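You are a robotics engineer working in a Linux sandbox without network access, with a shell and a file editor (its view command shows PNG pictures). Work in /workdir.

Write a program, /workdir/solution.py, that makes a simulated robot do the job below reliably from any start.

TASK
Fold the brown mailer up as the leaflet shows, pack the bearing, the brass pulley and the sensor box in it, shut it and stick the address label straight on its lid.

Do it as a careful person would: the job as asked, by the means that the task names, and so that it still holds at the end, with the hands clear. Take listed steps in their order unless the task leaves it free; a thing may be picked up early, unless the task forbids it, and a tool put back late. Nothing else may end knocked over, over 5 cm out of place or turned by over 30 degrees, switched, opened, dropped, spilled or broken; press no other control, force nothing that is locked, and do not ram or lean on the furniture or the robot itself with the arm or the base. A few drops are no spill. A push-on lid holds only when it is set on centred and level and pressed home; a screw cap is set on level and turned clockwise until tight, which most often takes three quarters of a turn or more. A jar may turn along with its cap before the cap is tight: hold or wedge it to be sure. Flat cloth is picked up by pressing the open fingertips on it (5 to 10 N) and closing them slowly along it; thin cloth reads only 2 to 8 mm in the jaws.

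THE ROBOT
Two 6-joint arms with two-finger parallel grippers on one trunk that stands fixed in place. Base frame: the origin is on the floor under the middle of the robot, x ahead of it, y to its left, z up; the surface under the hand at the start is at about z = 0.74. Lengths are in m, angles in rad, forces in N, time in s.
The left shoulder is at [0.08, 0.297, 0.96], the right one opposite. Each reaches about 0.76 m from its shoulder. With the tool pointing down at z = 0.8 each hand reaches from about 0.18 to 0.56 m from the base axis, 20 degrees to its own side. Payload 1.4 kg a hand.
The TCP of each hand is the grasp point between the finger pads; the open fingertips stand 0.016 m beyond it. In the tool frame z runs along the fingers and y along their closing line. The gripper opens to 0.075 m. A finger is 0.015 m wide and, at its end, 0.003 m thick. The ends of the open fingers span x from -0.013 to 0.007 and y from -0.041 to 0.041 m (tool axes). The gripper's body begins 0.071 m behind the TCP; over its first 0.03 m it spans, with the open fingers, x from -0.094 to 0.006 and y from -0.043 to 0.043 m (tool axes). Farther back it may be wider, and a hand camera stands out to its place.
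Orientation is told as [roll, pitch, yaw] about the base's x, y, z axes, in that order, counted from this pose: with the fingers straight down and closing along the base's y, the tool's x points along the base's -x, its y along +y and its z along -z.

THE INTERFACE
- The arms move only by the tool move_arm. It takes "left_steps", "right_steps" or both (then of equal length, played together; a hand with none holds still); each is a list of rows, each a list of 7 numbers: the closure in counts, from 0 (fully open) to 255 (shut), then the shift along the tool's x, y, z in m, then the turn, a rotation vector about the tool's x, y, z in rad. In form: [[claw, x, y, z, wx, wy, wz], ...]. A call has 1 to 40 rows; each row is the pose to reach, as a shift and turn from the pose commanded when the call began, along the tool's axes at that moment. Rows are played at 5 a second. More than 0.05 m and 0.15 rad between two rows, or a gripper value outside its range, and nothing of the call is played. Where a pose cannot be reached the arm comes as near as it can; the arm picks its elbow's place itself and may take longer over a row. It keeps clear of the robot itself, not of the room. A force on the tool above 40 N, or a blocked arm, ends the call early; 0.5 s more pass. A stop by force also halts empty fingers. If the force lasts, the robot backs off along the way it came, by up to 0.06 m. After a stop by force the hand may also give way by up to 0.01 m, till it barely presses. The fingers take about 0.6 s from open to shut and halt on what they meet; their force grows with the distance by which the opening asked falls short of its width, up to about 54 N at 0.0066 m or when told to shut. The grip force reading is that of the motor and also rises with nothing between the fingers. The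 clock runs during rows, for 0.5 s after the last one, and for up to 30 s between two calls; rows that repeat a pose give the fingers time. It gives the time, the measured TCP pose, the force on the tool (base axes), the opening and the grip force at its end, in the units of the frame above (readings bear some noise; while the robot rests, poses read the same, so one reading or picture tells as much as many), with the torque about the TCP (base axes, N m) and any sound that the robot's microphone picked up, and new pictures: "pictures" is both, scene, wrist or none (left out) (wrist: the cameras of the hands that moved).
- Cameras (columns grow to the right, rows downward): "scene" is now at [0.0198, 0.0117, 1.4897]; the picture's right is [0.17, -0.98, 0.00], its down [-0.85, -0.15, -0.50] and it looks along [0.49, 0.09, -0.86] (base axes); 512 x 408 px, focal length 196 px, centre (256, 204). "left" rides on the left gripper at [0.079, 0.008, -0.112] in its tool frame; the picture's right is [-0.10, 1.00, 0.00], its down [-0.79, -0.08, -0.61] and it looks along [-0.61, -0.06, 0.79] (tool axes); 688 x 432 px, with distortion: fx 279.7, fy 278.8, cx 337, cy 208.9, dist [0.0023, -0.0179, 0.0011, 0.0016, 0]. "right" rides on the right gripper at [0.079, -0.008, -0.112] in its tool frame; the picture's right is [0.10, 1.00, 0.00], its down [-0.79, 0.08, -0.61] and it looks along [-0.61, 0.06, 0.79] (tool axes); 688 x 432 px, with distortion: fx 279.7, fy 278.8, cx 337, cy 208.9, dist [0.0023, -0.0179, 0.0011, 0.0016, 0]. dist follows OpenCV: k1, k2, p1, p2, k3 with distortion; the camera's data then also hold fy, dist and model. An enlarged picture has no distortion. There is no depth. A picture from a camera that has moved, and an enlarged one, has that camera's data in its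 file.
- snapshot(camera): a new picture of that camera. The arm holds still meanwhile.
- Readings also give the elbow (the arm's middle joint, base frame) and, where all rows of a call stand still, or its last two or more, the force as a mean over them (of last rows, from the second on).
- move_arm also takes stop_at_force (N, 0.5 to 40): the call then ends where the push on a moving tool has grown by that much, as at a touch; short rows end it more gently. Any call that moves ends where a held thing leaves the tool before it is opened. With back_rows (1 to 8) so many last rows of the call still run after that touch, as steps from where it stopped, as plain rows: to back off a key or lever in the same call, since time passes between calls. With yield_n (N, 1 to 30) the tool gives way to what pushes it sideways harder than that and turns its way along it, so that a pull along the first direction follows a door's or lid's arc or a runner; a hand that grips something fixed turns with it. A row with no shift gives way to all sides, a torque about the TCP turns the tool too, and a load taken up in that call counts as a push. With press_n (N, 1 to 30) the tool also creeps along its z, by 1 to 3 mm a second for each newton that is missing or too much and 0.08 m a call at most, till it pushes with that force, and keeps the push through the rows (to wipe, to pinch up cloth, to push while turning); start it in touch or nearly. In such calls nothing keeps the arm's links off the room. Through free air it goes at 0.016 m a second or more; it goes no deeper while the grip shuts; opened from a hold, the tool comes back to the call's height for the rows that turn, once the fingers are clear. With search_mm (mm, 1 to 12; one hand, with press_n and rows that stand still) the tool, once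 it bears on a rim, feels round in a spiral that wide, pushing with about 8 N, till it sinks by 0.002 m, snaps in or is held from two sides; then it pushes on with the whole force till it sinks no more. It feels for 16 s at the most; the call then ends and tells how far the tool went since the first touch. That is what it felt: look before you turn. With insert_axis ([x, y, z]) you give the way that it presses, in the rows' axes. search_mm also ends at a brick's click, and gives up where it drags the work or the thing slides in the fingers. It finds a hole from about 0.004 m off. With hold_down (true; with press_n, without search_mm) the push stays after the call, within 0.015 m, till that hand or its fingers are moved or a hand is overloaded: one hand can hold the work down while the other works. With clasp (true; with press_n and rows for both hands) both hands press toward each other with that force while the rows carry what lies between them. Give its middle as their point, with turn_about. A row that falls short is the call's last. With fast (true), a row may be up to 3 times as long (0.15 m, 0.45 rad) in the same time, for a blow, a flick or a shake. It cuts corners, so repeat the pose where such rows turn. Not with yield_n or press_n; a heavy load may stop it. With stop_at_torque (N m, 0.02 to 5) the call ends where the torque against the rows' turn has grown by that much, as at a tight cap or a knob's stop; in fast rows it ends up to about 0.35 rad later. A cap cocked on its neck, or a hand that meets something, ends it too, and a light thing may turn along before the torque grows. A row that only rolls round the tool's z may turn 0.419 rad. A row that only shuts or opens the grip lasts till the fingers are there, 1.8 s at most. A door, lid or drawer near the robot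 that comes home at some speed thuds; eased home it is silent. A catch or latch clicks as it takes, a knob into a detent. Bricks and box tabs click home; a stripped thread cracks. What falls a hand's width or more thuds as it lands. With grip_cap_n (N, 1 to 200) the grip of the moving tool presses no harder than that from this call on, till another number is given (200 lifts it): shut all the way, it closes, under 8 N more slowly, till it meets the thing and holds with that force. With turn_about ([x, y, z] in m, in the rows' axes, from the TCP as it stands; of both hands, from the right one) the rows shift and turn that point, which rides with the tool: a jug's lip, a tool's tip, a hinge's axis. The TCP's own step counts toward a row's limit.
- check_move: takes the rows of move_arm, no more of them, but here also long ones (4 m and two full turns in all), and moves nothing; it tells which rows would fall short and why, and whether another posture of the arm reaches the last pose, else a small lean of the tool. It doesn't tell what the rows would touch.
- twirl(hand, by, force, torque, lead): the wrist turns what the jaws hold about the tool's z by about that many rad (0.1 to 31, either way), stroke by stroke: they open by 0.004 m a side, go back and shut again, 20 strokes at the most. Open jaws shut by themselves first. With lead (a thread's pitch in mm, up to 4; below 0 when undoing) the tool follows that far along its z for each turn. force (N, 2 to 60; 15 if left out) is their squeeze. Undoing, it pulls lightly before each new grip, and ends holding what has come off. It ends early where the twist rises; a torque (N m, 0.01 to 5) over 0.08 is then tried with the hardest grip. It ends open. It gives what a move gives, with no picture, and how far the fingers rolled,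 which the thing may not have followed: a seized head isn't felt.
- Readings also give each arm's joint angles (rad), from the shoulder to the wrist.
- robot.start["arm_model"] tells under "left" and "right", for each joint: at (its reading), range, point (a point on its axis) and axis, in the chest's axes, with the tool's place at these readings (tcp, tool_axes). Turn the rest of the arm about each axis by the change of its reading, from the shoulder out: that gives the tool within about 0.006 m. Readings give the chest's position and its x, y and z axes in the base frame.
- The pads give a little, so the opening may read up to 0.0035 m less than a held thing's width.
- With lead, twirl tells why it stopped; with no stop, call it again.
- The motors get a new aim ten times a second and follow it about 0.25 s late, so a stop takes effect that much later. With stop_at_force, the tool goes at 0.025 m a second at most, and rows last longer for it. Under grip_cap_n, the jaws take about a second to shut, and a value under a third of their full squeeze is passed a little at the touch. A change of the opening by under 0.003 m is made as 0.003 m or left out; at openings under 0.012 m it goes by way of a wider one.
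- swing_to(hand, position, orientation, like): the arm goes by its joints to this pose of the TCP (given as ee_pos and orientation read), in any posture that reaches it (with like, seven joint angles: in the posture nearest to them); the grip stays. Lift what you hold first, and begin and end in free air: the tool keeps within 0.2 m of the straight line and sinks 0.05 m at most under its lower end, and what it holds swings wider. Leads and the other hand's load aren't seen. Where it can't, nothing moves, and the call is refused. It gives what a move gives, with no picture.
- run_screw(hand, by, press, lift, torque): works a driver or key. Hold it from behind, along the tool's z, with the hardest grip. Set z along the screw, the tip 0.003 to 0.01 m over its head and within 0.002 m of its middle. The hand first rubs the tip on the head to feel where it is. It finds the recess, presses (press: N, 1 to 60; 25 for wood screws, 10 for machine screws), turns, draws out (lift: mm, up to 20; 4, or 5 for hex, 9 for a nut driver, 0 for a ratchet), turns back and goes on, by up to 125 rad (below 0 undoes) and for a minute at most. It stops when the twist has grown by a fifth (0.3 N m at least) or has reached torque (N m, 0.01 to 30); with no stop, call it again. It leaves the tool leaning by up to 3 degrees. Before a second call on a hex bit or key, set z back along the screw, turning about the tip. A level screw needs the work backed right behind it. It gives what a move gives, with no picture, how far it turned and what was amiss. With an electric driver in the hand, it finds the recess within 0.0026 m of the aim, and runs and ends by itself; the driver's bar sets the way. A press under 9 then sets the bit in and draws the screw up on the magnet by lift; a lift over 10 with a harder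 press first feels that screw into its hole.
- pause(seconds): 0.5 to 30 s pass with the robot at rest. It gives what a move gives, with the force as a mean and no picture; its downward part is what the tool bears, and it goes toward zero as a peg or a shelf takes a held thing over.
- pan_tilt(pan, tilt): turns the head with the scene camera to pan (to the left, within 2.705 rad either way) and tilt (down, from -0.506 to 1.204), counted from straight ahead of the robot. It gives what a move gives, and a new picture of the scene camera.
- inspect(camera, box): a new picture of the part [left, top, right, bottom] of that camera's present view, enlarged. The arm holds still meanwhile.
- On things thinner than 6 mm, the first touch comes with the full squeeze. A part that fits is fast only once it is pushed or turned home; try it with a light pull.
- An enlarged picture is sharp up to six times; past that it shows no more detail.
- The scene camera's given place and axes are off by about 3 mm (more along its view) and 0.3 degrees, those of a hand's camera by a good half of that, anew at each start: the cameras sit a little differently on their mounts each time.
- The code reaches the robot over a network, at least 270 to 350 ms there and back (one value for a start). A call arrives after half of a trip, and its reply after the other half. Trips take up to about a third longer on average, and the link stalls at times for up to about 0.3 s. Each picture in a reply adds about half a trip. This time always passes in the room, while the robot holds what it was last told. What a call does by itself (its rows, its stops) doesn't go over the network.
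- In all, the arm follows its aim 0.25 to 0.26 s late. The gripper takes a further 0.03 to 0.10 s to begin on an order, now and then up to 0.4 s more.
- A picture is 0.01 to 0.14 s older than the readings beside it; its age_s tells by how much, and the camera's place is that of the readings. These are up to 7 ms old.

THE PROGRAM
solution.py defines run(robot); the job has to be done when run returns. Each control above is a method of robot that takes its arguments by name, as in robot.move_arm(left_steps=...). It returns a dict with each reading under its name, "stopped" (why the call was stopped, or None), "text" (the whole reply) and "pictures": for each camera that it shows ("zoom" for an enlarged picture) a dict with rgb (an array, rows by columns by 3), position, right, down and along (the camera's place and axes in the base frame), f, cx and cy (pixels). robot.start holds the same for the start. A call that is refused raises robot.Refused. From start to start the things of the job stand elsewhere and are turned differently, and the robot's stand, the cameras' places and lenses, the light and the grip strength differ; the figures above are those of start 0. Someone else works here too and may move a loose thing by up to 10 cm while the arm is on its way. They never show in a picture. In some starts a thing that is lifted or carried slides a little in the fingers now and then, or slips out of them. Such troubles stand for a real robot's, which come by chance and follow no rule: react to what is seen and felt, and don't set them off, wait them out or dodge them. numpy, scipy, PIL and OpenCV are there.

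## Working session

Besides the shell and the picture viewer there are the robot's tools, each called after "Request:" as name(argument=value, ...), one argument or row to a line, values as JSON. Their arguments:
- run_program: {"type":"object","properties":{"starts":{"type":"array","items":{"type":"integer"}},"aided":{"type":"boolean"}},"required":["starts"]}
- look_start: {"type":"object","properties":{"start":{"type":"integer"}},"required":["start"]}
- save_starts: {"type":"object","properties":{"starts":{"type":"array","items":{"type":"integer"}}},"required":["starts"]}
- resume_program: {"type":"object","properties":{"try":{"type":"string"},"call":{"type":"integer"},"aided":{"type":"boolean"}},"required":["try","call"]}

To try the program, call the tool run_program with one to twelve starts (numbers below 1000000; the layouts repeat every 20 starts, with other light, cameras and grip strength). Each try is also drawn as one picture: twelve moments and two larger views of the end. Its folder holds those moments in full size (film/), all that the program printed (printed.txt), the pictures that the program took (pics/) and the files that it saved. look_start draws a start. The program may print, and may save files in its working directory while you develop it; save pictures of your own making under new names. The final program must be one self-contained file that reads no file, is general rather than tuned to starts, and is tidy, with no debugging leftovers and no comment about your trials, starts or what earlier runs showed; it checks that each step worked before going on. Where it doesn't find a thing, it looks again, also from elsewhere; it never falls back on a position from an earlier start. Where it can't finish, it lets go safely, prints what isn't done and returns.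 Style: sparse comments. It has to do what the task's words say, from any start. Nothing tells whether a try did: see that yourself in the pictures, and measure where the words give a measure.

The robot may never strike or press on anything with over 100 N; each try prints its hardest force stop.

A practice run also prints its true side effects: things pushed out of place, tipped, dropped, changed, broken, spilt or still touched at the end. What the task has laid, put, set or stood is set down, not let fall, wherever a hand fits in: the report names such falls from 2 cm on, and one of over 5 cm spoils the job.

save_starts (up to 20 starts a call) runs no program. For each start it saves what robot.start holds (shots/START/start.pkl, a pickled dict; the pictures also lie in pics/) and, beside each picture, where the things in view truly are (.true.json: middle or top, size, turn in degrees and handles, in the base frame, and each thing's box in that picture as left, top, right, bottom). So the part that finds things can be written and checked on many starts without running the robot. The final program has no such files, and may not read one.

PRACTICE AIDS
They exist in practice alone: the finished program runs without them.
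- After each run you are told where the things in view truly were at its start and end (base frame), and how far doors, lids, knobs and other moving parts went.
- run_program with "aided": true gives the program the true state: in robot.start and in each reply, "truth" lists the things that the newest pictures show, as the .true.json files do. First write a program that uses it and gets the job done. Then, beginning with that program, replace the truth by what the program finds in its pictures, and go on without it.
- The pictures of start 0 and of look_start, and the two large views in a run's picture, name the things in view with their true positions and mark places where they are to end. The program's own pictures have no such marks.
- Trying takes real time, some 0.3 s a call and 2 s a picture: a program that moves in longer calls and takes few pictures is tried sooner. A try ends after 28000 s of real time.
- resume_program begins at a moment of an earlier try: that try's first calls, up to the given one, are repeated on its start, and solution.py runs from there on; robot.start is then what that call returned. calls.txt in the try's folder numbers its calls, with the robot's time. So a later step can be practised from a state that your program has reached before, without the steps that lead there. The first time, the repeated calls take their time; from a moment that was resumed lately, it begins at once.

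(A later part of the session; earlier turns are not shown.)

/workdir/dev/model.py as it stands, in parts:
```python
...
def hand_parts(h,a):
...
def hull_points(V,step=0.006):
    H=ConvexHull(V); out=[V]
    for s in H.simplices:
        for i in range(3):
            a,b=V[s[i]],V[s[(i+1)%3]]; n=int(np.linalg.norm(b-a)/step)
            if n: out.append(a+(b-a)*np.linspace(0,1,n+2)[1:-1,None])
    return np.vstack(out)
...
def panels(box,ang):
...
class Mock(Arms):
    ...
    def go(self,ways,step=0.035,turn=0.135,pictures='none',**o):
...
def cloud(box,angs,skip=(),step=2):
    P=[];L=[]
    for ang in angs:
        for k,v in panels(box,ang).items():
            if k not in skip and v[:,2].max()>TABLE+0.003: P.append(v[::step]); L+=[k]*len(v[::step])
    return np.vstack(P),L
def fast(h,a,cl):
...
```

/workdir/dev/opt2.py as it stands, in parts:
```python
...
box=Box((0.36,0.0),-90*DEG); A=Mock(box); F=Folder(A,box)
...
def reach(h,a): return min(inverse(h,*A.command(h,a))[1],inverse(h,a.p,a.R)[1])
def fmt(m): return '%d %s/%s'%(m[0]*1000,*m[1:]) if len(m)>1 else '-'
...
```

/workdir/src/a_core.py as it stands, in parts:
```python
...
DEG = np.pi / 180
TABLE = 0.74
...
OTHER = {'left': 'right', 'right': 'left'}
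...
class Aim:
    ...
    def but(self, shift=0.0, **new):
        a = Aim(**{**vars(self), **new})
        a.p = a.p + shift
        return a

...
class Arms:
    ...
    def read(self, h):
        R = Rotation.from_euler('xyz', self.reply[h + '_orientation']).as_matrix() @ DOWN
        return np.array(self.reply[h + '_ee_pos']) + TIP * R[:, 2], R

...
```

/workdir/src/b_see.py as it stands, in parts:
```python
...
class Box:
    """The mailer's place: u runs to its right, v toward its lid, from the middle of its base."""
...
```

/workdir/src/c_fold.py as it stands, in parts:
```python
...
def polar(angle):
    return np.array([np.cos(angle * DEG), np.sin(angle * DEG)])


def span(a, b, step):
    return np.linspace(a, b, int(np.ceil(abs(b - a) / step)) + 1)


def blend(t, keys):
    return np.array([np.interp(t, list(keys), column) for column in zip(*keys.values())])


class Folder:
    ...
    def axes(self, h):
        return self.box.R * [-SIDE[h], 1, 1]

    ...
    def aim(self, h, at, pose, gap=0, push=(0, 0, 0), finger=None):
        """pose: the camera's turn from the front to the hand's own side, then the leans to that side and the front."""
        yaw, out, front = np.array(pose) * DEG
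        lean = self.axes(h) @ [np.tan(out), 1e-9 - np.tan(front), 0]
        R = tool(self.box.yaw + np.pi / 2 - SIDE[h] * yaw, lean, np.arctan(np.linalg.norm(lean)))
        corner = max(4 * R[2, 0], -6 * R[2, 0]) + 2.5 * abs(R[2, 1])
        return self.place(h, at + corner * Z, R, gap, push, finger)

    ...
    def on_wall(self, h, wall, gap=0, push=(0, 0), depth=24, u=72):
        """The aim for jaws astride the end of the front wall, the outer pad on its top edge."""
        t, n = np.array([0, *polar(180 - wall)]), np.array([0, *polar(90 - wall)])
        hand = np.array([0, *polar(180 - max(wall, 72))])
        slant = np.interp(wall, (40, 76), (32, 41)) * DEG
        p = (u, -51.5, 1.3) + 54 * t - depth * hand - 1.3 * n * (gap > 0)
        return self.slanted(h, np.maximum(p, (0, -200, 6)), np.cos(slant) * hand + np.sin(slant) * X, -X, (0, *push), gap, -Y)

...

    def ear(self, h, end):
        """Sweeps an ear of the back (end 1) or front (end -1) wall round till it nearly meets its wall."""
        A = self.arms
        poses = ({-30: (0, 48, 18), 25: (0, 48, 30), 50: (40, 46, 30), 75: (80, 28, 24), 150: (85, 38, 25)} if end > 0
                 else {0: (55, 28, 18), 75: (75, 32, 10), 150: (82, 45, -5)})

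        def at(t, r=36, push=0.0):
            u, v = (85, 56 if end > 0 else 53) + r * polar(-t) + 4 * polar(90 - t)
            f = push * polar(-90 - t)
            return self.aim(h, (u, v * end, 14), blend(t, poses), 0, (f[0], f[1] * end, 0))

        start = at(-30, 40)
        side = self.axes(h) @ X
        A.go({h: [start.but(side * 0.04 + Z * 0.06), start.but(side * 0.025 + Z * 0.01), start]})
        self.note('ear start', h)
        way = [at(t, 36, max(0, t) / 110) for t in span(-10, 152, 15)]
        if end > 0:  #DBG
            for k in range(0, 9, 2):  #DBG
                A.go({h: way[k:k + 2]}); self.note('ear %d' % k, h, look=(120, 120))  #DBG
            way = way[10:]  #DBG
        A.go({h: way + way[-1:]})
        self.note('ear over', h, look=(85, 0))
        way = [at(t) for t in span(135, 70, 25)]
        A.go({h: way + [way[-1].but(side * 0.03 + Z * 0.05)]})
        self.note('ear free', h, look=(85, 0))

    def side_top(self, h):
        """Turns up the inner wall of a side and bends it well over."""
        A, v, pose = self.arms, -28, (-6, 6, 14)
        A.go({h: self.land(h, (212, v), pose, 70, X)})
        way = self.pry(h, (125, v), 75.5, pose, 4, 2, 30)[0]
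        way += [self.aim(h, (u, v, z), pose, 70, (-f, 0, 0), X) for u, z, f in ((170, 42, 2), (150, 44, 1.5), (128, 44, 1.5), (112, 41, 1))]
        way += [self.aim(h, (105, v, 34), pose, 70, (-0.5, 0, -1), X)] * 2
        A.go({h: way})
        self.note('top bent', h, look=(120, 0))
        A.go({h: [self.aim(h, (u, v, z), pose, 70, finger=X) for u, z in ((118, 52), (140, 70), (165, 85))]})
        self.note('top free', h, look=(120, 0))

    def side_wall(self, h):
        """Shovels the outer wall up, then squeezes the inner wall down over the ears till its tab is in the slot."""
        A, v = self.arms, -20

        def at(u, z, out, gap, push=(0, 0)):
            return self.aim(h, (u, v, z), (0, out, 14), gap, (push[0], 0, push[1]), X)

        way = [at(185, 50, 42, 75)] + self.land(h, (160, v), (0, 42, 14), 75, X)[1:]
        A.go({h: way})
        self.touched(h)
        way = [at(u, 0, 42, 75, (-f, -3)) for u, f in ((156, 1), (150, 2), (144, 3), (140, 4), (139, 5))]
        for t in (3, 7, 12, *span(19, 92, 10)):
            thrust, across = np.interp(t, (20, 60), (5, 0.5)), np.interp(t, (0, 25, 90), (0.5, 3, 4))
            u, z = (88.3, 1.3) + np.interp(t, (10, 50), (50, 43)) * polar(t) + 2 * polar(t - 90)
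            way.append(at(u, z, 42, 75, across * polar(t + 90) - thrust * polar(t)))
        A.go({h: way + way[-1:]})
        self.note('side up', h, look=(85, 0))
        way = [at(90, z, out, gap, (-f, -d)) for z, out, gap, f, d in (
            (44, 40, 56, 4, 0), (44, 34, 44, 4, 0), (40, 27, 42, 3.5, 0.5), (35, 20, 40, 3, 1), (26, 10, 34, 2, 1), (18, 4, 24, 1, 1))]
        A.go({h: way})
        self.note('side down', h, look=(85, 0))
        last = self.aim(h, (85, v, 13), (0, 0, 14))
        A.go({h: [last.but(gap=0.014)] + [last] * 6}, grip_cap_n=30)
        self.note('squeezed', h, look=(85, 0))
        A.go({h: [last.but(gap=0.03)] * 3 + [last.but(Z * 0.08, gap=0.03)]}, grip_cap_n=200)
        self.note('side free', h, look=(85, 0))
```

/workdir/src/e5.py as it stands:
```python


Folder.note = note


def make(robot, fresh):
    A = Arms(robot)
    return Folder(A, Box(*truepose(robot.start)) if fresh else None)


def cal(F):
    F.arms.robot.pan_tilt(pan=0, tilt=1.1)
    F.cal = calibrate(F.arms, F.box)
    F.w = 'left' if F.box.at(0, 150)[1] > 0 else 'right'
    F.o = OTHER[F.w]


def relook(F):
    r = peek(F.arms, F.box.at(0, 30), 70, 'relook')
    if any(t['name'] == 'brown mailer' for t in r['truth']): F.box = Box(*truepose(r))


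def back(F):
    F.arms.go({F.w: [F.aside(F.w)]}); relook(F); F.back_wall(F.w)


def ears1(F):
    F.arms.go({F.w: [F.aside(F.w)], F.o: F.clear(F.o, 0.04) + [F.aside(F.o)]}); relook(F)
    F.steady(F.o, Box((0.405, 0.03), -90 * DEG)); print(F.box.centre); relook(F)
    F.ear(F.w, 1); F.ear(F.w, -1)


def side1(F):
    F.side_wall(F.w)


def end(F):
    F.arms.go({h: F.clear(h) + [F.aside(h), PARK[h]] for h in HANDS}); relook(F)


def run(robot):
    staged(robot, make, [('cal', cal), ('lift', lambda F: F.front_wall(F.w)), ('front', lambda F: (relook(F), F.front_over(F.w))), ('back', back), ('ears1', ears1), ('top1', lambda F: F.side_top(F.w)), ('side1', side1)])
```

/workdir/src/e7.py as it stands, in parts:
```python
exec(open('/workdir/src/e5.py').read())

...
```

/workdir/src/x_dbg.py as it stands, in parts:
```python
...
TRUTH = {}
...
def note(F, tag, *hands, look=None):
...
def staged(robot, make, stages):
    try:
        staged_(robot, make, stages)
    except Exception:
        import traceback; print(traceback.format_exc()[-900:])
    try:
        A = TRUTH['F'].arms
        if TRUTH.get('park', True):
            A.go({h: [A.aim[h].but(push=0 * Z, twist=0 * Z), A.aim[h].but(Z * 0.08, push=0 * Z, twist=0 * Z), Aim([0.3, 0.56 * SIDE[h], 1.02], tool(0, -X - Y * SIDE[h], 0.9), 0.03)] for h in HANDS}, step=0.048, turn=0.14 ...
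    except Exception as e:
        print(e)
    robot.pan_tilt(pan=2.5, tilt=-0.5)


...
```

```bash
cd /workdir && cat src/b_see.py && cat mk lg wz && cat dev/chk.py dev/opt2.py dev/model.py dev/tools.py
```

```text
# ---------------------------------------------------------------- cameras

class View:
    """A picture and the camera that took it."""

    def __init__(self, picture):
        self.rgb = np.asarray(picture['rgb'])
        self.at = np.array(picture['position'], float)
        self.R = Rotation.from_matrix(np.column_stack([picture[k] for k in ('right', 'down', 'along')])).as_matrix()
        self.f = np.array([picture['f'], picture.get('fy') or picture['f']])
        self.c = np.array([picture['cx'], picture['cy']]) - 0.5
        self.dist = picture.get('dist')
        self.size = np.array(self.rgb.shape[1::-1])
        im = cv2.GaussianBlur(self.rgb.astype(np.float32), (0, 0), 0.7)
        self.brown = np.clip(8 * (im[..., 0] - im[..., 2]) / (im[..., 0] + im[..., 2] + 40), -1, 1)

    def pixel(self, P, at=None, R=None):
        v = (P - (self.at if at is None else at)) @ (self.R if R is None else R)
        z = np.maximum(v[..., 2], 1e-3)
        x, y = v[..., 0] / z, v[..., 1] / z
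        if self.dist is not None:
            k1, k2, p1, p2, k3 = self.dist
            r = np.minimum(x * x + y * y, 2.6)
            g = 1 + r * (k1 + r * (k2 + r * k3))
            x, y = x * g + 2 * p1 * x * y + p2 * (r + 2 * x * x), y * g + p1 * (r + 2 * y * y) + 2 * p2 * x * y
        return np.stack([x, y], -1) * self.f + self.c

    def inside(self, q, margin=0):
        return ((q > margin) & (q < self.size - 1 - margin)).all(-1)


def sample(image, q):
    m = np.clip(q, -1e4, 1e4).astype(np.float32).reshape(len(q), -1, 2)
    return cv2.remap(image, m, None, cv2.INTER_LINEAR).reshape(q.shape[:-1] + image.shape[2:])


def edge_pixels(view, P, T, N, at=None, R=None):
    """Edge points in the picture, with the picture's outward normal at each."""
    q = view.pixel(P, at, R)
    t = view.pixel(P + T * MM, at, R) - q
    n = np.stack([t[:, 1], -t[:, 0]], 1) / (np.linalg.norm(t, axis=1)[:, None] + 1e-9)
    return q, n * np.sign((n * (view.pixel(P + N * MM, at, R) - q)).sum(1))[:, None]


def seek_edges(view, q, n, reach):
    """Where card gives way to background along each normal."""
    d = np.arange(-reach - 2, reach + 2.01, 0.5)
    s = sample(view.brown, q[:, None] + n[:, None] * d[None, :, None])
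    sharp = np.maximum(s[:, 2:-6] - s[:, 6:-2], 0)
    k = (s[:, :-8] - s[:, 8:] + sharp).argmax(1)
    i, d = np.arange(len(k)), d[4:-4]
    found = (s[i, k] > 0.15) & (s[i, k + 8] < -0.15) & view.inside(q, reach + 3)
    w = sharp ** 2 * (abs(d[None] - d[k][:, None]) <= 2)
    return q + n * ((w * d).sum(1) / (w.sum(1) + 1e-9))[:, None], found


def robust_step(f, x, prior, scale):
    r = f(x)
    J = np.stack([(f(x + e * 1e-5) - r) / 1e-5 for e in np.eye(len(x))], 1)
    w = 1 / (1 + (r / scale) ** 2)
    H = J.T @ (J * w[:, None]) + np.diag(prior)
    return x - np.linalg.solve(H, J.T @ (w * r)), r, H


# ---------------------------------------------------------------- the blank

CARD = 2.6 * MM
HALF_OUTLINE = [(0, -95), (7.5, -98.5), (11.5, -105.7), (86, -105.7), (86, -103.6), (107.5, -102.3), (133.3, -87.5),
                (133.3, -59.5), (129.5, -55.2), (130, -53.7), (143, -53.7), (143, -49.5), (200.5, -46.2),
                (200.5, -11), (200.5, 11), (200.5, 46.2), (143, 49.3), (143, 53.5), (130, 53.5), (129.5, 55.2),
                (133.3, 59.5), (133.3, 87.5), (107.5, 102), (86, 103.3), (80.5, 107.5), (92.8, 112.9),
                (100.8, 119.5), (110.5, 131.5), (122, 150.9), (122, 183), (79, 199), (78.3, 205.3), (73, 206.5),
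                (73, 231), (71.2, 239.5), (65.7, 247.4), (58, 251.7), (50, 253.2), (0, 253.2)]
OUTLINE = np.array(HALF_OUTLINE + [(-u, v) for u, v in HALF_OUTLINE[-2:0:-1]]) * MM


class Box:
    """The mailer's place: u runs to its right, v toward its lid, from the middle of its base."""

    def __init__(self, centre, yaw):
        self.centre, self.yaw = np.array([centre[0], centre[1], TABLE]), yaw
        self.R = rot(Z * yaw)
        self.u, self.v = self.R[:, 0], self.R[:, 1]

    def at(self, u, v, z=0.0):
        return self.centre + self.R @ np.array([u, v, z]) * MM


def flat_edges(box, step=0.006):
    P, T = [], []
    for a, b in zip(OUTLINE, np.roll(OUTLINE, -1, 0)):
        length = np.linalg.norm(b - a)
        if length > 0.009 and not (abs(a[0]) > 0.2 and max(abs(a[1]), abs(b[1])) < 0.012):
            n = max(1, int(length / step))
            t = (b - a) / length
            P += [[*(a + t * (0.003 + (length - 0.006) * (k + 0.5) / n)), 0.0024] for k in range(n)]
            T += [[*t, 0]] * n
    T = np.array(T) @ box.R.T
    return box.centre + np.array(P) @ box.R.T, T, np.cross(T, Z)


def place_camera(view, box, span=7):
    """The camera's true place, from the outline of the flat blank."""
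    P, T, N = flat_edges(box)

    def match(R):
        q, n = edge_pixels(view, P, T, N, R=R)
        return (sample(view.brown, q - 5 * n) - sample(view.brown, q + 5 * n)).sum()

    turns = np.arange(-span, span + 0.1)
    R = max((view.R @ rot(np.array([a, b, c]) * DEG) for a in turns for b in turns for c in (-3, 0, 3)), key=match)
    x = np.zeros(6)
    for reach in (12, 10, 8, 6, 4, 3, 3):
        q, n = edge_pixels(view, P, T, N, view.at + x[:3], rot(x[3:]) @ R)
        seen, ok = seek_edges(view, q, n, reach)
        if ok.sum() < 25:
            return None

        def miss(x):
            return ((view.pixel(P[ok], view.at + x[:3], rot(x[3:]) @ R) - seen[ok]) * n[ok]).sum(1)

        for _ in range(3):
            x, r, H = robust_step(miss, x, [1e3] * 3 + [10] * 3, reach / 5)
    if np.median(abs(r)) > 0.45:
        return None
    return view.at + x[:3], rot(x[3:]) @ R, np.linalg.inv(H)


class Calibration:
    """Fits one arm's joint errors and its camera's seat to the places found for that camera."""

    def __init__(self, h):
        self.h, self.shots, self.x = h, [], np.zeros(12)

    def camera(self, q, place, axes, x):
        p, R = forward(self.h, q + x[:6])[:2]
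        return p + R @ (place + x[6:9]), R @ rot(x[9:]) @ axes

    def mount(self, arms, view):
        p, R = arms.read(self.h)
        return arms.joints(self.h), R.T @ (view.at - p), R.T @ view.R

    def correct(self, arms, view):
        view.at, view.R = self.camera(*self.mount(arms, view), self.x)
        return view

    def add(self, arms, view, box):
        mount = self.mount(arms, view)
        fit = place_camera(self.correct(arms, view), box, 3 if self.shots else 7)
        if fit is None:
            return False
        spread = fit[2] * 0.1 + np.diag([0.001 ** 2] * 3 + [0.0035 ** 2] * 3)
        self.shots.append((mount, fit[0], fit[1], np.linalg.cholesky(np.linalg.inv(spread)).T))

        def miss(x):
            out = [x / ([0.05] * 6 + [0.0015] * 3 + [0.003] * 3)]
            for m, at, R, weight in self.shots:
                p, Q = self.camera(*m, x)
                out.append(weight @ np.r_[p - at, rotvec(Q @ R.T)])
            return np.concatenate(out)

        self.x = least_squares(miss, self.x, loss='soft_l1', f_scale=2.0).x
        arms.offset[self.h] = self.x[:6].copy()
        return True
#!/bin/bash
cd /workdir; cat src/a_core.py src/b_see.py src/c_fold.py src/x_dbg.py src/$1.py > solution.py; python3 -m py_compile solution.py
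python3 dev/fake.py
#!/usr/bin/env python3
import sys,glob,re
for f in sorted(glob.glob('/workdir/runs/%s*/log.txt'%sys.argv[1])):
    print('##',f.split('/')[-2]); print(re.sub(' +',' ',re.sub(r' [a-z]+=-?0(?![.\d])','',open(f).read())),end='')
#!/usr/bin/env python3
import sys,glob,os
from PIL import Image
kind=sys.argv[2]
fs=[f for f in sorted(glob.glob('/workdir/runs/%s*/pics/*zoom.png'%sys.argv[1])) if kind=='a' or (Image.open(f).width>600)==(kind=='w')]
if len(sys.argv)>5: fs=eval('fs[%s]'%sys.argv[5])
os.system('python3 /workdir/dev/mont.py %s %s %s'%(sys.argv[3],sys.argv[4],' '.join(fs)))
import sys
for f in ('src/a_core.py','src/b_see.py','src/c_fold.py','dev/model.py'): exec(open('/workdir/'+f).read())
x,y,yaw=map(float,sys.argv[2:5]) if len(sys.argv)>2 else (0.371,-0.027,-99)
box=Box((x,y),yaw*DEG); A=Mock(box); F=Folder(A,box); F.w='right'; F.o='left'
F.note=lambda t,*a,**k:print(t)
F.touched=lambda h:None
exec(open('/workdir/src/e6.py').read().split('\n',1)[1]) 
exec(sys.argv[1])
print(A.rows_n/5)
import sys,itertools
for f in ('src/a_core.py','src/b_see.py','src/c_fold.py','dev/model.py'): exec(open('/workdir/'+f).read())
box=Box((0.36,0.0),-90*DEG); A=Mock(box); F=Folder(A,box)
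def clear(a,b,ang={}):
    pa,pb=hand_parts('right',a),hand_parts('left',b); m=(9,)
    for k,V in pa.items():
        P=hull_points(V,0.015)
        for k2,V2 in pb.items():
            if np.linalg.norm(V.mean(0)-V2.mean(0))<0.24: m=min(m,(sdist(V2,P),k,k2))
    return m
_C={}
def boxclear(h,a,ang,skip=()):
    key=(tuple(F.box.centre),F.box.yaw,tuple(sorted(ang.items())))
    if key not in _C: _C[key]={k:v for k,v in panels(F.box,ang).items() if v[:,2].max()>TABLE+0.003}
    pan=_C[key]; m=(9,)
    for k,V in hand_parts(h,a).items():
        if k in('fore','link'): continue
        if k[:2]!='f0': m=min(m,(V[:,2].min()-TABLE,k,'table'))
        E=ConvexHull(V).equations; lo,hi=V.min(0)-0.035,V.max(0)+0.035
        for pn,P in pan.items():
            if pn in skip: continue
            P=P[((P>lo)&(P<hi)).all(1)]
            if len(P): m=min(m,((P@E[:,:3].T+E[:,3]).max(1).min(),k,pn))
    return m
def reach(h,a): return min(inverse(h,*A.command(h,a))[1],inverse(h,a.p,a.R)[1])
def fmt(m): return '%d %s/%s'%(m[0]*1000,*m[1:]) if len(m)>1 else '-'
def xmin(h,a):
    allp=np.vstack(list(hand_parts(h,a).values())); return allp[allp[:,2]<0.87][:,0].min()
exec(sys.argv[1])
"""Offline clearance checker."""
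from scipy.spatial import ConvexHull
def _box(x,y,h): return [(a,b,c) for a in x for b in y for c in h]
def _cyl(c,axis,r,l0,l1,n=10):
    axis=unit(axis); e=unit(np.cross(axis,[0.3,0.5,0.8])); f=np.cross(axis,e)
    return np.array([np.array(c)+axis*l+r*(e*np.cos(t)+f*np.sin(t)) for l in (l0,l1) for t in np.linspace(0,2*np.pi,n,endpoint=False)])
def hand_parts(h,a):
    g=a.gap*500; parts={}
    for s in (-1,1):
        L=[((-4,6),2.5,0),((-27,6),6.5,26),((-63,8),20,60),((-94,9),25,69),((-94,9),25,76)]
        for k in range(4):
            parts['f%d%+d'%(k,s)]=sum([_box(x,(s*g,s*(g+t)),(hh,)) for x,t,hh in L[k:k+2]],[])
    parts['body']=_box((-94,6),(-43,43),(76,98))
    parts['motor']=_cyl((-44,0,0),(0,0,1),29,98,210)
    parts['cam']=_box((68,97),(-14,14),(114,142))
    parts['stalk']=_box((-20,70),(-4,4),(120,130))
    out={k:a.p+(np.array(v,float)*[1,1,-1]*MM)@a.R.T for k,v in parts.items()}
    q=inverse(h,a.p,a.R)[0]; _,_,P,ax=forward(h,q)
    out['j5']=_cyl(P[4],ax[4],0.033,-0.04,0.085)
    out['link']=_cyl(P[3],P[4]-P[3],0.04,-0.03,0.09)
    out['fore']=_cyl(P[2],P[3]-P[2],0.045,0,0.25)
    return out
def hull_points(V,step=0.006):
    H=ConvexHull(V); out=[V]
    for s in H.simplices:
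        for i in range(3):
            a,b=V[s[i]],V[s[(i+1)%3]]; n=int(np.linalg.norm(b-a)/step)
            if n: out.append(a+(b-a)*np.linspace(0,1,n+2)[1:-1,None])
    return np.vstack(out)
def sdist(V,P):
    E=ConvexHull(V).equations
    return (P@E[:,:3].T+E[:,3]).max(1).min()
def fill(poly,step=3.0):
    poly=np.array(poly,np.float32); lo,hi=poly.min(0),poly.max(0)
    G=[(x,y) for x in np.arange(lo[0],hi[0],step*1.5) for y in np.arange(lo[1],hi[1],step*1.5) if cv2.pointPolygonTest(poly,(float(x),float(y)),False)>=0]
    for a,b in zip(poly,np.roll(poly,-1,0)):
        G+=[a+(b-a)*t for t in np.linspace(0,1,int(np.linalg.norm(b-a)/step)+2)]
    return np.c_[np.array(G),np.full(len(G),1.3)]
def _m(p,su,sv): return [(u*su,v*sv) for u,v in p]
_ear=[(85,55.2),(129.5,55.2),(133.3,59.5),(133.3,87.5),(107.5,102),(85,103.5)]
_wing=[(77,107.5),(80.5,107.5),(92.8,112.9),(100.8,119.5),(110.5,131.5),(122,150.9),(122,183),(77,199)]
def _rect(u0,u1,v0,v1): return [(u0,v0),(u1,v0),(u1,v1),(u0,v1)]
PAN={'front':(None,(0,-51.5),(-1,0),_rect(-86,86,-105.7,-51.5)),'back':(None,(0,51.5),(1,0),_rect(-86,86,51.5,104.5)),
     'lid':('back',(0,104.5),(1,0),_rect(-78,78,104.5,204.5)),'flap':('lid',(0,204.5),(1,0),[(-73,204.5),(73,204.5),(73,235),(58,252),(-58,252),(-73,235)])}
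for n,s in (('r',1),('l',-1)):
    PAN[n+'fe']=('front',(85*s,0),(0,-s),_m(_ear,s,-1)); PAN[n+'be']=('back',(85*s,0),(0,-s),_m(_ear,s,1))
    PAN[n+'wing']=('lid',(77*s,0),(0,-s),_m(_wing,s,1))
    PAN[n+'out']=(None,(88.3*s,0),(0,-s),_m(_rect(88.3,141.5,-53.5,53.5),s,1))
    PAN[n+'top']=(n+'out',(141.5*s,0),(0,-s),_m(_rect(141.5,148,-50,50),s,1))
    PAN[n+'in']=(n+'top',(148*s,0),(0,-s),_m(_rect(148,200.5,-48,48),s,1))
PTS={k:fill(v[3]) for k,v in PAN.items()}
def panels(box,ang):
    out={}
    for k in PAN:
        P=PTS[k]; j=k
        while j:
            par,c,ax,_=PAN[j]; c=np.array([*c,1.3])
            P=(P-c)@rot(np.array([*ax,0])*ang.get(j,0)*DEG).T+c; j=par
        out[k]=box.centre+P@box.R.T*MM
    return out
class Mock(Arms):
    def __init__(self,box):
        self.box=box; self.aim={h:PARK[h] for h in HANDS}; self.ang={}; self.skip=(); self.log=[]; self.rows_n=0
        self.offset={h:np.zeros(6) for h in HANDS}; self.trim={h:np.zeros(6) for h in HANDS}; self.sent={h:self.command(h,PARK[h]) for h in HANDS}
        self.every=2
    def pose(self,h): return self.aim[h].p,self.aim[h].R
    def gap(self,h): return self.aim[h].gap
    def settle(self,*a,**k): pass
    def go(self,ways,step=0.035,turn=0.135,pictures='none',**o):
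        rows=self.plan(ways,step,turn); n=max(map(len,rows.values())); self.rows_n+=n+4.5
        pan=panels(self.box,self.ang); res={}
        def rec(key,val,what):
            if val<res.get(key,(9e9,))[0]: res[key]=(val,what)
        for i in range(n):
            for h,r in rows.items():
                a,q,Q=r[min(i,len(r)-1)]; self.aim[h]=a; self.sent[h]=(q,Q)
                rec(h[0]+' reach',min(inverse(h,q,Q)[1],inverse(h,a.p,a.R)[1])*100,'')
            if i%self.every and i!=n-1: continue
            parts={h:hand_parts(h,self.aim[h]) for h in HANDS}
            for h in rows:
                allp=np.vstack(list(parts[h].values())); low=allp[allp[:,2]<0.87]
                if len(low): rec(h[0]+' x',low[:,0].min()*1000,'')
                for k,V in parts[h].items():
                    if k[:2]!='f0': rec(h[0]+' z',(V[:,2].min()-TABLE)*1000,k)
                    if k in('fore','link'): continue
                    for pn,P in pan.items():
                        if pn in self.skip or P[:,2].max()<TABLE+0.003: continue
                        rec(h[0]+' box',sdist(V,P)*1000,'%s/%s@%d'%(k,pn,i))
            if np.linalg.norm(self.aim['left'].p-self.aim['right'].p)<0.35:
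                for k,V in parts['left'].items():
                    P=hull_points(V,0.012)
                    for k2,V2 in parts['right'].items():
                        if np.linalg.norm(V.mean(0)-V2.mean(0))<0.22: rec('hands',sdist(V2,P)*1000,'%s/%s@%d'%(k,k2,i))
        self.log.append('  %2d rows: '%n+' | '.join('%s %d %s'%(k,v[0],v[1]) for k,v in sorted(res.items()) if not(k.endswith(' z') and v[0]>15) and not(k.endswith(' x') and v[0]>200) and not (k.endswith('box') and v[0]>25) and not (k.endswith('reach') and v[0]>50)))
        print(self.log[-1]); return True
PARK = {h: Aim([0.25, 0.5 * SIDE[h], 0.99], DOWN, OPEN) for h in HANDS}
def outreach(F,h,a,z=0.085):
    allp=np.vstack([hull_points(V,0.02) for k,V in hand_parts(h,a).items() if k not in('fore','link')]); low=allp[allp[:,2]<TABLE+z]
    return ((low-F.box.centre)@F.axes(h))[:,0].max()*1000 if len(low) else 0
_HE={}
def _hulls(gap):
    if gap not in _HE:
        a=Aim(np.zeros(3),np.eye(3),gap); g=gap*500; parts={}
        for s in (-1,1):
            L=[((-4,6),2.5,0),((-27,6),6.5,26),((-63,8),20,60),((-94,9),25,69),((-94,9),25,76)]
            for k in range(4): parts['f%d%+d'%(k,s)]=sum([_box(x,(s*g,s*(g+t)),(hh,)) for x,t,hh in L[k:k+2]],[])
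        parts['body']=_box((-94,6),(-43,43),(76,98)); parts['motor']=_cyl((-44,0,0),(0,0,1),29,98,210)
        parts['cam']=_box((68,97),(-14,14),(114,142)); parts['stalk']=_box((-20,70),(-4,4),(120,130))
        V={k:np.array(v,float)*[1,1,-1]*MM for k,v in parts.items()}
        E={k:np.unique(np.round(ConvexHull(v).equations,6),axis=0) for k,v in V.items()}
        names=list(E); idx=np.cumsum([0]+[len(E[k]) for k in names])[:-1]
        _HE[gap]=(names,idx,np.vstack([E[k] for k in names]),np.vstack([hull_points(v,0.015) for k,v in V.items() if k[:2]!='f0']))
    return _HE[gap]
def cloud(box,angs,skip=(),step=2):
    P=[];L=[]
    for ang in angs:
        for k,v in panels(box,ang).items():
            if k not in skip and v[:,2].max()>TABLE+0.003: P.append(v[::step]); L+=[k]*len(v[::step])
    return np.vstack(P),L
def fast(h,a,cl):
    names,idx,E,pts=_hulls(round(a.gap,3)); P,L=cl
    d=np.maximum.reduceat(((P-a.p)@a.R)@E[:,:3].T+E[:,3],idx,axis=1); i,j=np.unravel_index(d.argmin(),d.shape)
    m=(d[i,j],names[j],L[i])
    _,_,Q,ax=forward(h,inverse(h,a.p,a.R)[0]); t=np.clip((P-Q[4])@ax[4],-0.04,0.085); dj=np.linalg.norm(P-Q[4]-t[:,None]*ax[4],axis=1)-0.033
    m=min(m,(dj.min(),'j5',L[dj.argmin()]))
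    W=np.vstack([a.p+pts@a.R.T,_cyl(Q[4],ax[4],0.033,-0.04,0.085)])
    return min(m,(W[:,2].min()-TABLE,'low','table')),W
import json,sys,glob
sys.path.insert(0,'/workdir/dev')
from base import *
from PIL import Image
def loadpic(f):
    f=f[:-4] if f.endswith('.png') else f
    p=json.load(open(f+'.json')); p['rgb']=np.array(Image.open(f+'.png').convert('RGB'))
    return p
def rect(p,O,A,B,ra,rb,res=0.0005):
    a=np.arange(ra[0],ra[1],res); b=np.arange(rb[1],rb[0],-res)
    P=np.asarray(O)+a[None,:,None]*np.asarray(A)+b[:,None,None]*np.asarray(B)
    q=proj(p,P).astype(np.float32)-0.5
    return cv2.remap(p['rgb'],q[...,0],q[...,1],cv2.INTER_CUBIC)
def grid(im,ra,rb,res,step=0.01):
    im=im.copy(); ov=im.copy()
    for a in np.arange(np.ceil(ra[0]/step-1e-6)*step,ra[1],step):
        x=int(round((a-ra[0])/res)); cv2.line(ov,(x,0),(x,im.shape[0]),(255,255,0) if abs(a)<1e-6 else (0,255,255),1)
    for b in np.arange(np.ceil(rb[0]/step-1e-6)*step,rb[1],step):
        y=int(round((rb[1]-b)/res)); cv2.line(ov,(0,y),(im.shape[1],y),(255,255,0) if abs(b)<1e-6 else (0,255,255),1)
    im=cv2.addWeighted(im,0.75,ov,0.25,0)
    for a in np.arange(np.ceil(ra[0]/step/2-1e-6)*step*2,ra[1],step*2):
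        cv2.putText(im,'%d'%round(a*1000),(int((a-ra[0])/res)-10,10),0,0.35,(255,255,0))
    for b in np.arange(np.ceil(rb[0]/step/2-1e-6)*step*2,rb[1],step*2):
        cv2.putText(im,'%d'%round(b*1000),(0,int((rb[1]-b)/res)+4),0,0.35,(255,255,0))
    return im
```

View /workdir/start0/pics/000_scene.png

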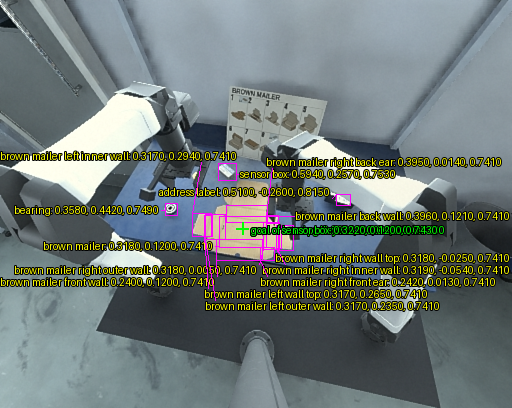

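```bash
cd /workdir && python3 - <<'EOF'
s=open('src/c_fold.py').read()
a=s.index("    def ear(self, h, end):"); b=s.index("    def side_top(self, h):")
s=s[:a]+'''    def ear(self, h, end):
        """Sweeps an ear of the back (end 1) or front (end -1) wall round till it nearly meets its wall."""
        A = self.arms
        poses = ({0: (95, 20, 28), 150: (92, 24, 26)} if end > 0 else {0: (55, 28, 18), 75: (75, 32, 10), 150: (82, 45, -5)})

        def at(t, r=36, push=0.0):
            u, v = (85, 56 if end > 0 else 53) + r * polar(-t) + 4 * polar(90 - t)
            f = push * polar(-90 - t)
            return self.aim(h, (u, v * end, 17 if end > 0 else 14), blend(t, poses), 0, (f[0], f[1] * end, 0))

        side = self.axes(h) @ X
        if end > 0:
            way = [at(20, 66).but(Z * 0.07), at(20, 66), at(-18, 62), at(-24, 44)]
        else:
            way = [at(-30, 40).but(side * 0.04 + Z * 0.06), at(-30, 40).but(side * 0.025 + Z * 0.01), at(-30, 40)]
        A.go({h: way})
        self.note('ear start', h, look=(110, 60 * end))
        way = [at(t, 38, max(0, t) / 110) for t in span(-10, 150, 15)]
        A.go({h: way + way[-1:]})
        self.note('ear over', h, look=(85, 0))
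        way = [at(t) for t in span(135, 70, 25)]
        A.go({h: way + [way[-1].but(side * 0.03 + Z * 0.05)]})
        self.note('ear free', h, look=(85, 0))

'''+s[b:]
open('src/c_fold.py','w').write(s)
EOF
python3 dev/chk.py 'A.ang=dict(front=87,back=80);A.skip=("rbe",);F.ear("right",1)' 0.405 0.03 -90; ./mk e5
```

```text
  19 rows: r box -4 body/rwing@18 | r reach 19 
ear start
  13 rows: r box 3 body/rwing@0
ear over
   6 rows: r box 11 body/rfe@2
ear free
10.3
smoke ok: == after side1 call 102 real 6
```

Request:
resume_program(
  try="045_start1",
  call=47,
  aided=true,
)

```text
start 1: the program ran to its end; ended at 207 s after 37 calls; force stops 0; side effects: none; picture: runs/046_start1/film.png
truly, at the start (base frame, m): brown mailer middle [0.371, -0.027, 0.741], turned -99.0 degrees; bearing middle [0.399, 0.262, 0.749], turned -117.0 degrees; brown mailer inside top [0.375, -0.028, 0.743], turned -99.0 degrees; brass pulley middle [0.486, 0.278, 0.753], turned -111.0 degrees; sensor box middle [0.547, 0.114, 0.753], turned 149.0 degrees; address label middle [0.46, -0.329, 0.815], turned -91.0 degrees; brown mailer right front ear middle [0.278, -0.121, 0.741], turned to -0.0 degrees (shut 90.0, open 0.0); brown mailer right outer wall middle [0.353, -0.141, 0.741], turned to -0.0 degrees (shut 90.0, open 0.0); brown mailer right wall top middle [0.348, -0.17, 0.741], turned to -0.0 degrees (shut 90.0, open 0.0); brown mailer front wall middle [0.294, -0.015, 0.741], turned to 0.0 degrees (shut 90.0, open 0.0); brown mailer right inner wall middle [0.343, -0.199, 0.741], turned to -0.0 degrees (shut 90.0, open 0.0); brown mailer right back ear middle [0.43, -0.145, 0.741], turned to 0.0 degrees (shut 90.0, open 0.0); brown mailer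 left front ear middle [0.313, 0.091, 0.741], turned to -0.0 degrees (shut 90.0, open 0.0); brown mailer back wall middle [0.448, -0.04, 0.741], turned to -0.0 degrees (shut 90.0, open 0.0); brown mailer left inner wall middle [0.399, 0.144, 0.741], turned to -0.0 degrees (shut 90.0, open 0.0); brown mailer left wall top middle [0.394, 0.116, 0.741], turned to -0.0 degrees (shut 90.0, open 0.0)
truly, at the end (base frame, m): brown mailer middle [0.392, 0.073, 0.79], turned -84.0 degrees; bearing middle [0.399, 0.262, 0.749], turned -117.0 degrees; brown mailer inside top [0.396, 0.074, 0.788], turned -84.0 degrees; brass pulley middle [0.486, 0.278, 0.753], turned -111.0 degrees; sensor box middle [0.569, 0.111, 0.753], turned 154.0 degrees; address label middle [0.46, -0.329, 0.815], turned -91.0 degrees; label feeder middle [0.504, -0.33, 0.777], turned -91.0 degrees; brown mailer left inner wall middle [0.376, 0.246, 0.797], turned to 0.8 degrees (shut 90.0, open 0.0); brown mailer left wall top middle [0.378, 0.217, 0.795], turned to 1.4 degrees (shut 90.0, open 0.0); brown mailer left front ear middle [0.358, 0.176, 0.858], turned to -0.7 degrees (shut 90.0, open 0.0)
truly, parts that move: brown mailer right front ear turns from 90 (shut) to 0 (open) degrees: -0 at the start, -0 to 160.1 on the way, 85.8 at the end; brown mailer right outer wall turns from 90 (shut) to 0 (open) degrees: -0 at the start, -0 to 90.5 on the way, 53.5 at the end; brown mailer right wall top turns from 90 (shut) to 0 (open) degrees: -0 at the start, -0 to 105.9 on the way, 56.7 at the end; brown mailer front wall turns from 90 (shut) to 0 (open) degrees: 0 at the start, 0 to 86.7 on the way, 86.7 at the end; brown mailer right inner wall turns from 90 (shut) to 0 (open) degrees: -0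 at the start, -0 to 56.7 on the way, 29.5 at the end; brown mailer right back ear turns from 90 (shut) to 0 (open) degrees: 0 at the start, -17.5 to 1.3 on the way, -8.6 at the end; brown mailer left front ear turns from 90 (shut) to 0 (open) degrees: -0 at the start, -1.2 to -0 on the way, -0.7 at the end; brown mailer back wall turns from 90 (shut) to 0 (open) degrees: -0 at the start, -0 to 144.5 on the way, 74.2 at the end
```

```bash
cd /workdir && ./lg 046; ./wz 046 s 4 0.75
```

```text
## 046_start1
resumed back mismatch 0.0003 126.9 126.9
 relook rbe=-6 rfe=3.8 | [0.395, -0.005, 0.741] yaw -120.0 tilt 0
[0.405 0.03 0.74 ]
 relook bw=80 fw=87 lbe=-6 rfe=3.8 | [0.409, 0.026, 0.742] yaw -90.0 tilt 0
 53 [143] ear start: r [138 79 17] err [14 1 1] gap 0
 fw=87 lbe=-6 rbe=-17 | [0.409, 0.026, 0.742] yaw -90.0 tilt 0
 55 [147] ear over: r [48 43 26] err [-6 9 10] gap 0
 bw=74 fw=87 rbe=-4.0 rfe=3.8 | [0.409, 0.026, 0.742] yaw -90.0 tilt 0
 57 [150] ear free: r [130 23 66] err [-1 0 0] gap 0
 fw=87 rbe=-4.0 rfe=3.8 | [0.409, 0.026, 0.742] yaw -90.0 tilt 0
 59 [153] ear start: r [117 -77 14] err [-1 -1 1] gap 0
 fw=87 lbe=-6 rfe=3.8 | [0.41, 0.026, 0.742] yaw -90.0 tilt 0
 61 [157] ear over: r [ 54 -34 16] err [ 0 -4 1] gap 0
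 bw=74 fw=87 rbe=-4.0 rfe=160 | [0.41, 0.026, 0.742] yaw -90.0 tilt 0
 63 [160] ear free: r [130 -23 61] err [-1 -3 -3] gap 0
 fw=87 lbe=-6 rbe=-4.0 rfe=86 | [0.41, 0.026, 0.742] yaw -90.0 tilt 0
== after ears1 call 65 real 251
 67 [171] edge: r [163 -25 10] err [-3 0 -1] gap 71 l [ 63 -58 27] err [ 3 -2 -2] gap 3
 68 [174] top bent: r [ 79 -24 40] err [8 1 1] gap 70
 fw=87 rbe=-6 rfe=86 riw=26 rwt=106 | [0.41, 0.026, 0.742] yaw -90.0 tilt 0
 70 [176] top free: r [127 -24 87] err [-3 1 -3] gap 70
 fw=87 lbe=-6 rfe=86 riw=12 rwt=55 | [0.41, 0.026, 0.742] yaw -90.0 tilt 0
== after top1 call 72 real 297
 74 [187] side up: r [ 59 -24 67] err [-1 -2 0] gap 74
 fw=87 rbe=-10 rfe=90 riw=12 row=90 rwt=54 | [0.41, 0.027, 0.742] yaw -90.0 tilt 0
 76 [190] side down: r [ 74 -21 30] err [-4 -1 14] gap 24
 fw=87 rbe=-9 rfe=91 riw=46 row=90 rwt=100 | [0.411, 0.027, 0.741] yaw -90.0 tilt 0
 78 [193] squeezed: r [ 77 -21 28] err [-8 -1 18] gap 18
 fw=87 rbe=-9 rfe=90 riw=57 row=90 rwt=100 | [0.411, 0.027, 0.741] yaw -89.0 tilt 0
 80 [196] side free: r [ 84 -24 88] err [-1 -4 -3] gap 30
 fw=87 lbe=-6 rfe=86 riw=30 row=54 rwt=57 | [0.41, 0.027, 0.742] yaw -90.0 tilt 0
== after side1 call 82 real 363
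```

View /tmp/m.png

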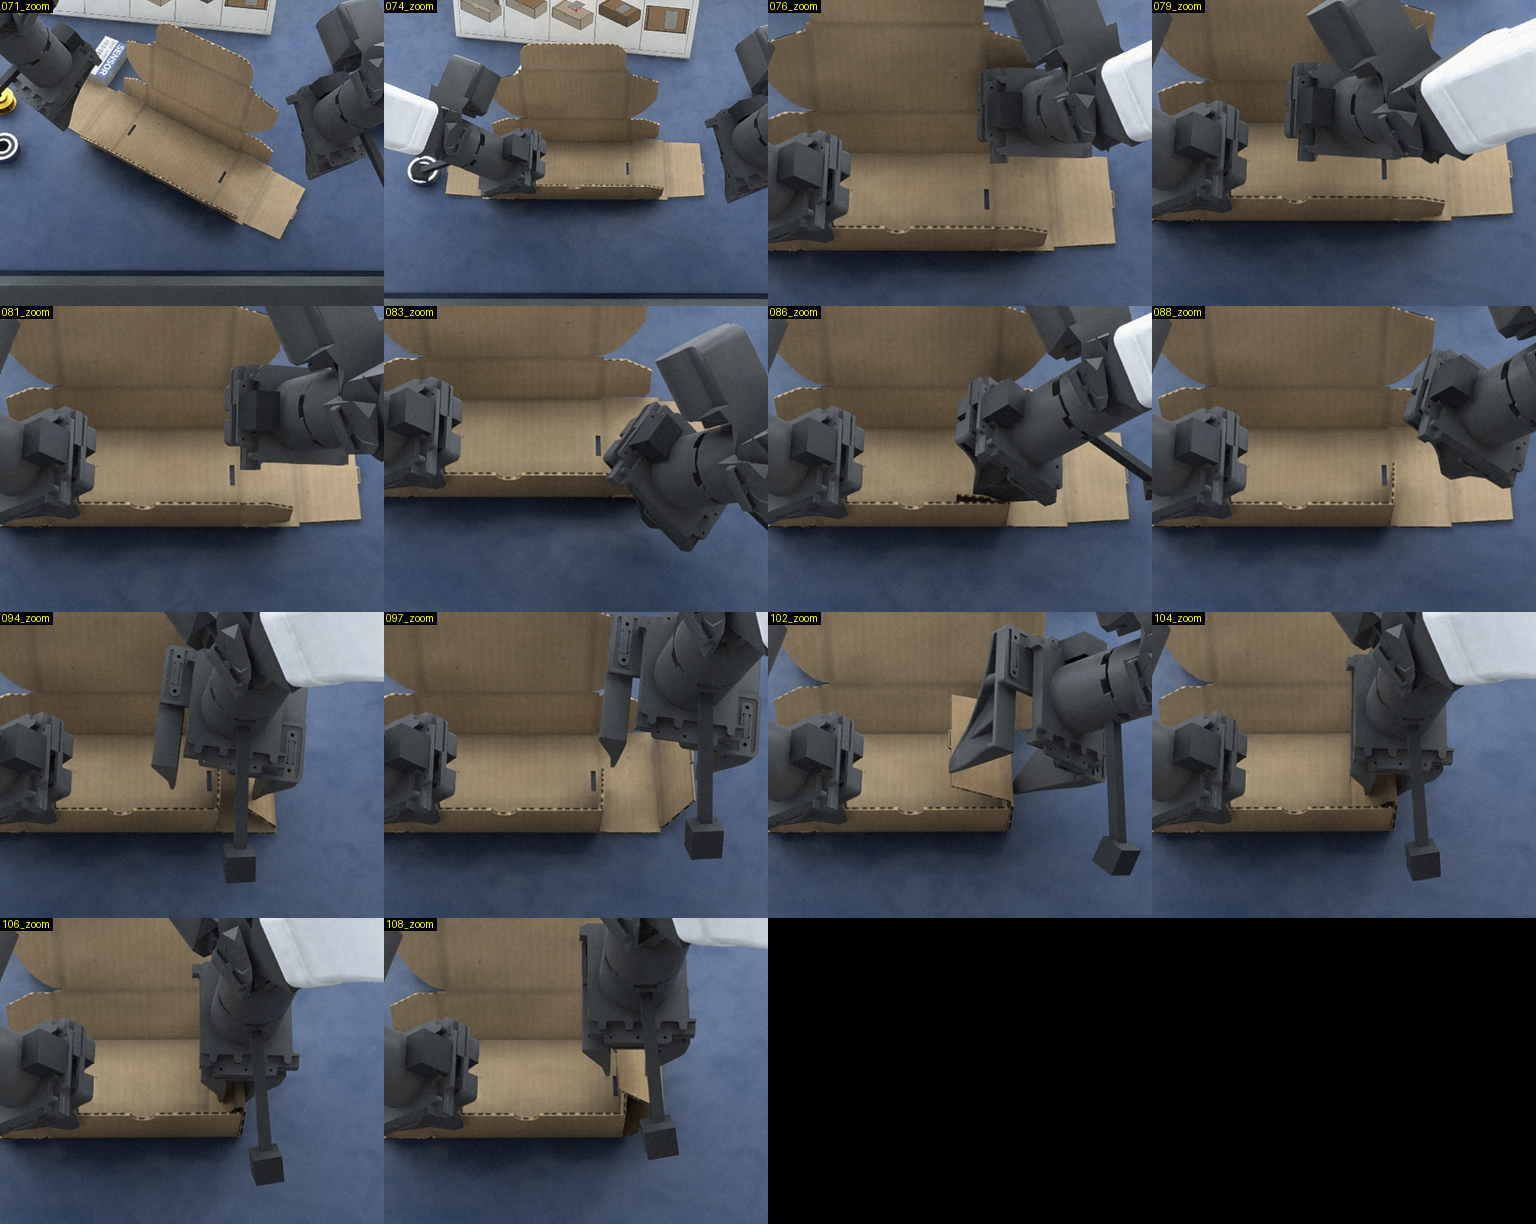

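```bash
cd /workdir && cat > dev/dp.py <<'EOF'
F.box=Box((0.405,0.04),-90*DEG); h='right'
hold=F.on_wall('left',88,0,(0,0),26,56)
HP=np.vstack([hull_points(V,0.015) for k,V in hand_parts('left',hold).items() if k!='fore'])
def at(t,pose,r=38,z=17):
    u,v=(85,57)+r*polar(-t)+4*polar(90-t)
    return F.aim(h,(u,v,z),pose)
T=[-25,0,20,40,55,70,85,100,115,130,145]
poses=list(itertools.product(range(-30,121,15),range(16,57,8),range(0,41,8)))
cl=cloud(F.box,[dict(front=87,back=74),dict(front=87,back=86)],skip=('rbe','lbe','lfe','lwing','flap'),step=3)
cl=(np.vstack([cl[0],HP]),cl[1]+['H']*len(HP))
S=np.zeros((len(T),len(poses))); why={}
for i,t in enumerate(T):
    E=panels(F.box,dict(back=80,rbe=max(t,-5)))['rbe']; E=E[E[:,2]>TABLE+0.042]
    for j,p in enumerate(poses):
        a=at(t,p); m,W=fast(h,a,cl)
        e=fast(h,a,(E,['ear']*len(E)))[0]
        low=W[W[:,2]<TABLE+0.08]; out=((low-F.box.centre)@F.axes(h))[:,0].max() if len(low) else 0
        c=min(m,(e[0]+0.008,)+e[1:],(0.255-out,'feeder',''),(reach(h,a)/8,'reach',''))
        S[i,j]=min(c[0],0.012); why[i,j]=c
P=np.array(poses); D=abs(P[:,None]-P[None])/[15,8,8]; ok=(D[...,0]<=2)&(D[...,1]<=1)&(D[...,2]<=1); pen=D.sum(-1)*0.02
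cost=np.exp(-S/0.004); acc=cost[0]; bk=[]
for i in range(1,len(T)):
    M=np.where(ok,acc[None]+pen,1e9); bk.append(M.argmin(1)); acc=M.min(1)+cost[i]
j=acc.argmin(); path=[j]
for b in bk[::-1]: j=b[j]; path.append(j)
for i,j in enumerate(path[::-1]): print(T[i],poses[j],fmt(why[i,j]))
EOF
time python3 dev/opt2.py "$(cat dev/dp.py)"
```

```text
-25 (15, 56, 40) 12 low/table
0 (15, 56, 40) 12 low/table
20 (15, 56, 40) 12 low/table
40 (15, 56, 40) 12 low/table
55 (15, 56, 40) 12 low/table
70 (15, 56, 40) 12 low/table
85 (45, 48, 40) 8 f3-1/rwing
100 (75, 48, 32) 8 body/rfe
115 (90, 48, 24) 11 f0-1/ear
130 (90, 48, 24) 11 body/rwing
145 (90, 48, 32) 12 body/rwing
real	1m17.015s
user	2m6.811s
sys	0m22.058s
```

```bash
cd /workdir && python3 - <<'EOF'
s=open('src/c_fold.py').read()
s=s.replace("poses = ({0: (95, 20, 28), 150: (92, 24, 26)} if end > 0 else {0: (55, 28, 18), 75: (75, 32, 10), 150: (82, 45, -5)})",
"poses = ({-30: (10, 52, 24), 30: (10, 52, 34), 68: (15, 54, 40), 85: (45, 48, 39), 100: (75, 46, 32), 115: (90, 44, 26)}\n                 if end > 0 else {0: (55, 28, 18), 75: (75, 32, 10), 150: (82, 45, -5)})")
s=s.replace('''        if end > 0:
            way = [at(20, 66).but(Z * 0.07), at(20, 66), at(-18, 62), at(-24, 44)]
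        else:
            way = [at(-30, 40).but(side * 0.04 + Z * 0.06), at(-30, 40).but(side * 0.025 + Z * 0.01), at(-30, 40)]
        A.go({h: way})
''','''        start = at(-30, 42)
        A.go({h: [start.but(side * 0.04 + Z * 0.06), start.but(side * 0.03 + Z * 0.01), start]})
''')
s=s.replace('''        way = [at(t) for t in span(135, 70, 25)]
        A.go({h: way + [way[-1].but(side * 0.03 + Z * 0.05)]})''','''        way = [at(t) for t in span(135, 75, 20)]
        A.go({h: way + [way[-1].but(side * 0.03 + Z * 0.05)]})''')
open('src/c_fold.py','w').write(s)
EOF
python3 dev/chk.py 'A.aim["right"]=F.aside("right");A.sent["right"]=A.command("right",A.aim["right"]);A.aim["left"]=F.on_wall("left",88,0,(0,0),26,56);A.every=1;A.ang=dict(front=87,back=80);A.skip=("rbe",);F.ear("right",1)' 0.405 0.03 -90; ./mk e5
```

```text
   9 rows: r box 19 body/rwing@8
ear start
  21 rows: hands 30 f2+1/f2+1@19 | r box 7 body/rfe@15 | r z 8 cam
ear over
  13 rows: hands 36 f3-1/f2+1@0 | r box 8 body/rfe@4 | r z 8 cam
ear free
11.3
smoke ok: == after side1 call 102 real 7
```

```bash
cd /workdir && python3 - <<'EOF'
s=open('src/c_fold.py').read()
s=s.replace("68: (15, 54, 40), 85: (45, 48, 39)","68: (15, 52, 38), 85: (45, 47, 38)").replace("17 if end > 0 else 14","19 if end > 0 else 14")
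s=s.replace('''        self.note('ear start', h, look=(110, 60 * end))''','''        self.note('ear start', h)''')
a=s.index("        self.note('side up', h, look=(85, 0))")
s=s[:a]+'''        self.note('side up', h, look=(85, 0))

    def side_down(self, h):
        A, v = self.arms, -20

        def at(u, z, out, gap, push=(0, 0)):
            return self.aim(h, (u, v, z), (0, out, 14), gap, (push[0], 0, push[1]), X)

        way = [at(90, z, out, gap, (-f, -d)) for z, out, gap, f, d in (
            (44, 40, 56, 4, 0), (44, 34, 44, 4, 0), (40, 27, 42, 3.5, 0.5), (35, 20, 40, 3, 1.5), (26, 10, 38, 2, 3), (18, 4, 36, 1, 3))]
        A.go({h: way})
        self.note('side down', h, look=(85, 0))
        A.robot.snapshot(camera=OTHER[h])
        last = self.aim(h, (85, v, 13), (0, 0, 14), push=(0, 0, -2))
        A.go({h: [last.but(gap=0.024)] + [last] * 6}, grip_cap_n=30)
        self.note('squeezed', h, look=(85, 0))
        A.robot.snapshot(camera=OTHER[h])
'''
open('src/c_fold.py','w').write(s)
s=open('src/e5.py').read()
s=s.replace("('side1', side1)]","('side1', side1), ('down1', lambda F: F.side_down(F.w))]")
open('src/e5.py','w').write(s)
s=open('src/x_dbg.py').read()
s=s.replace("if TRUTH.get('park', True):","if TRUTH.get('park', False):")
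open('src/x_dbg.py','w').write(s)
EOF
./mk e5
```

```text
smoke ok: == after down1 call 101 real 7
```

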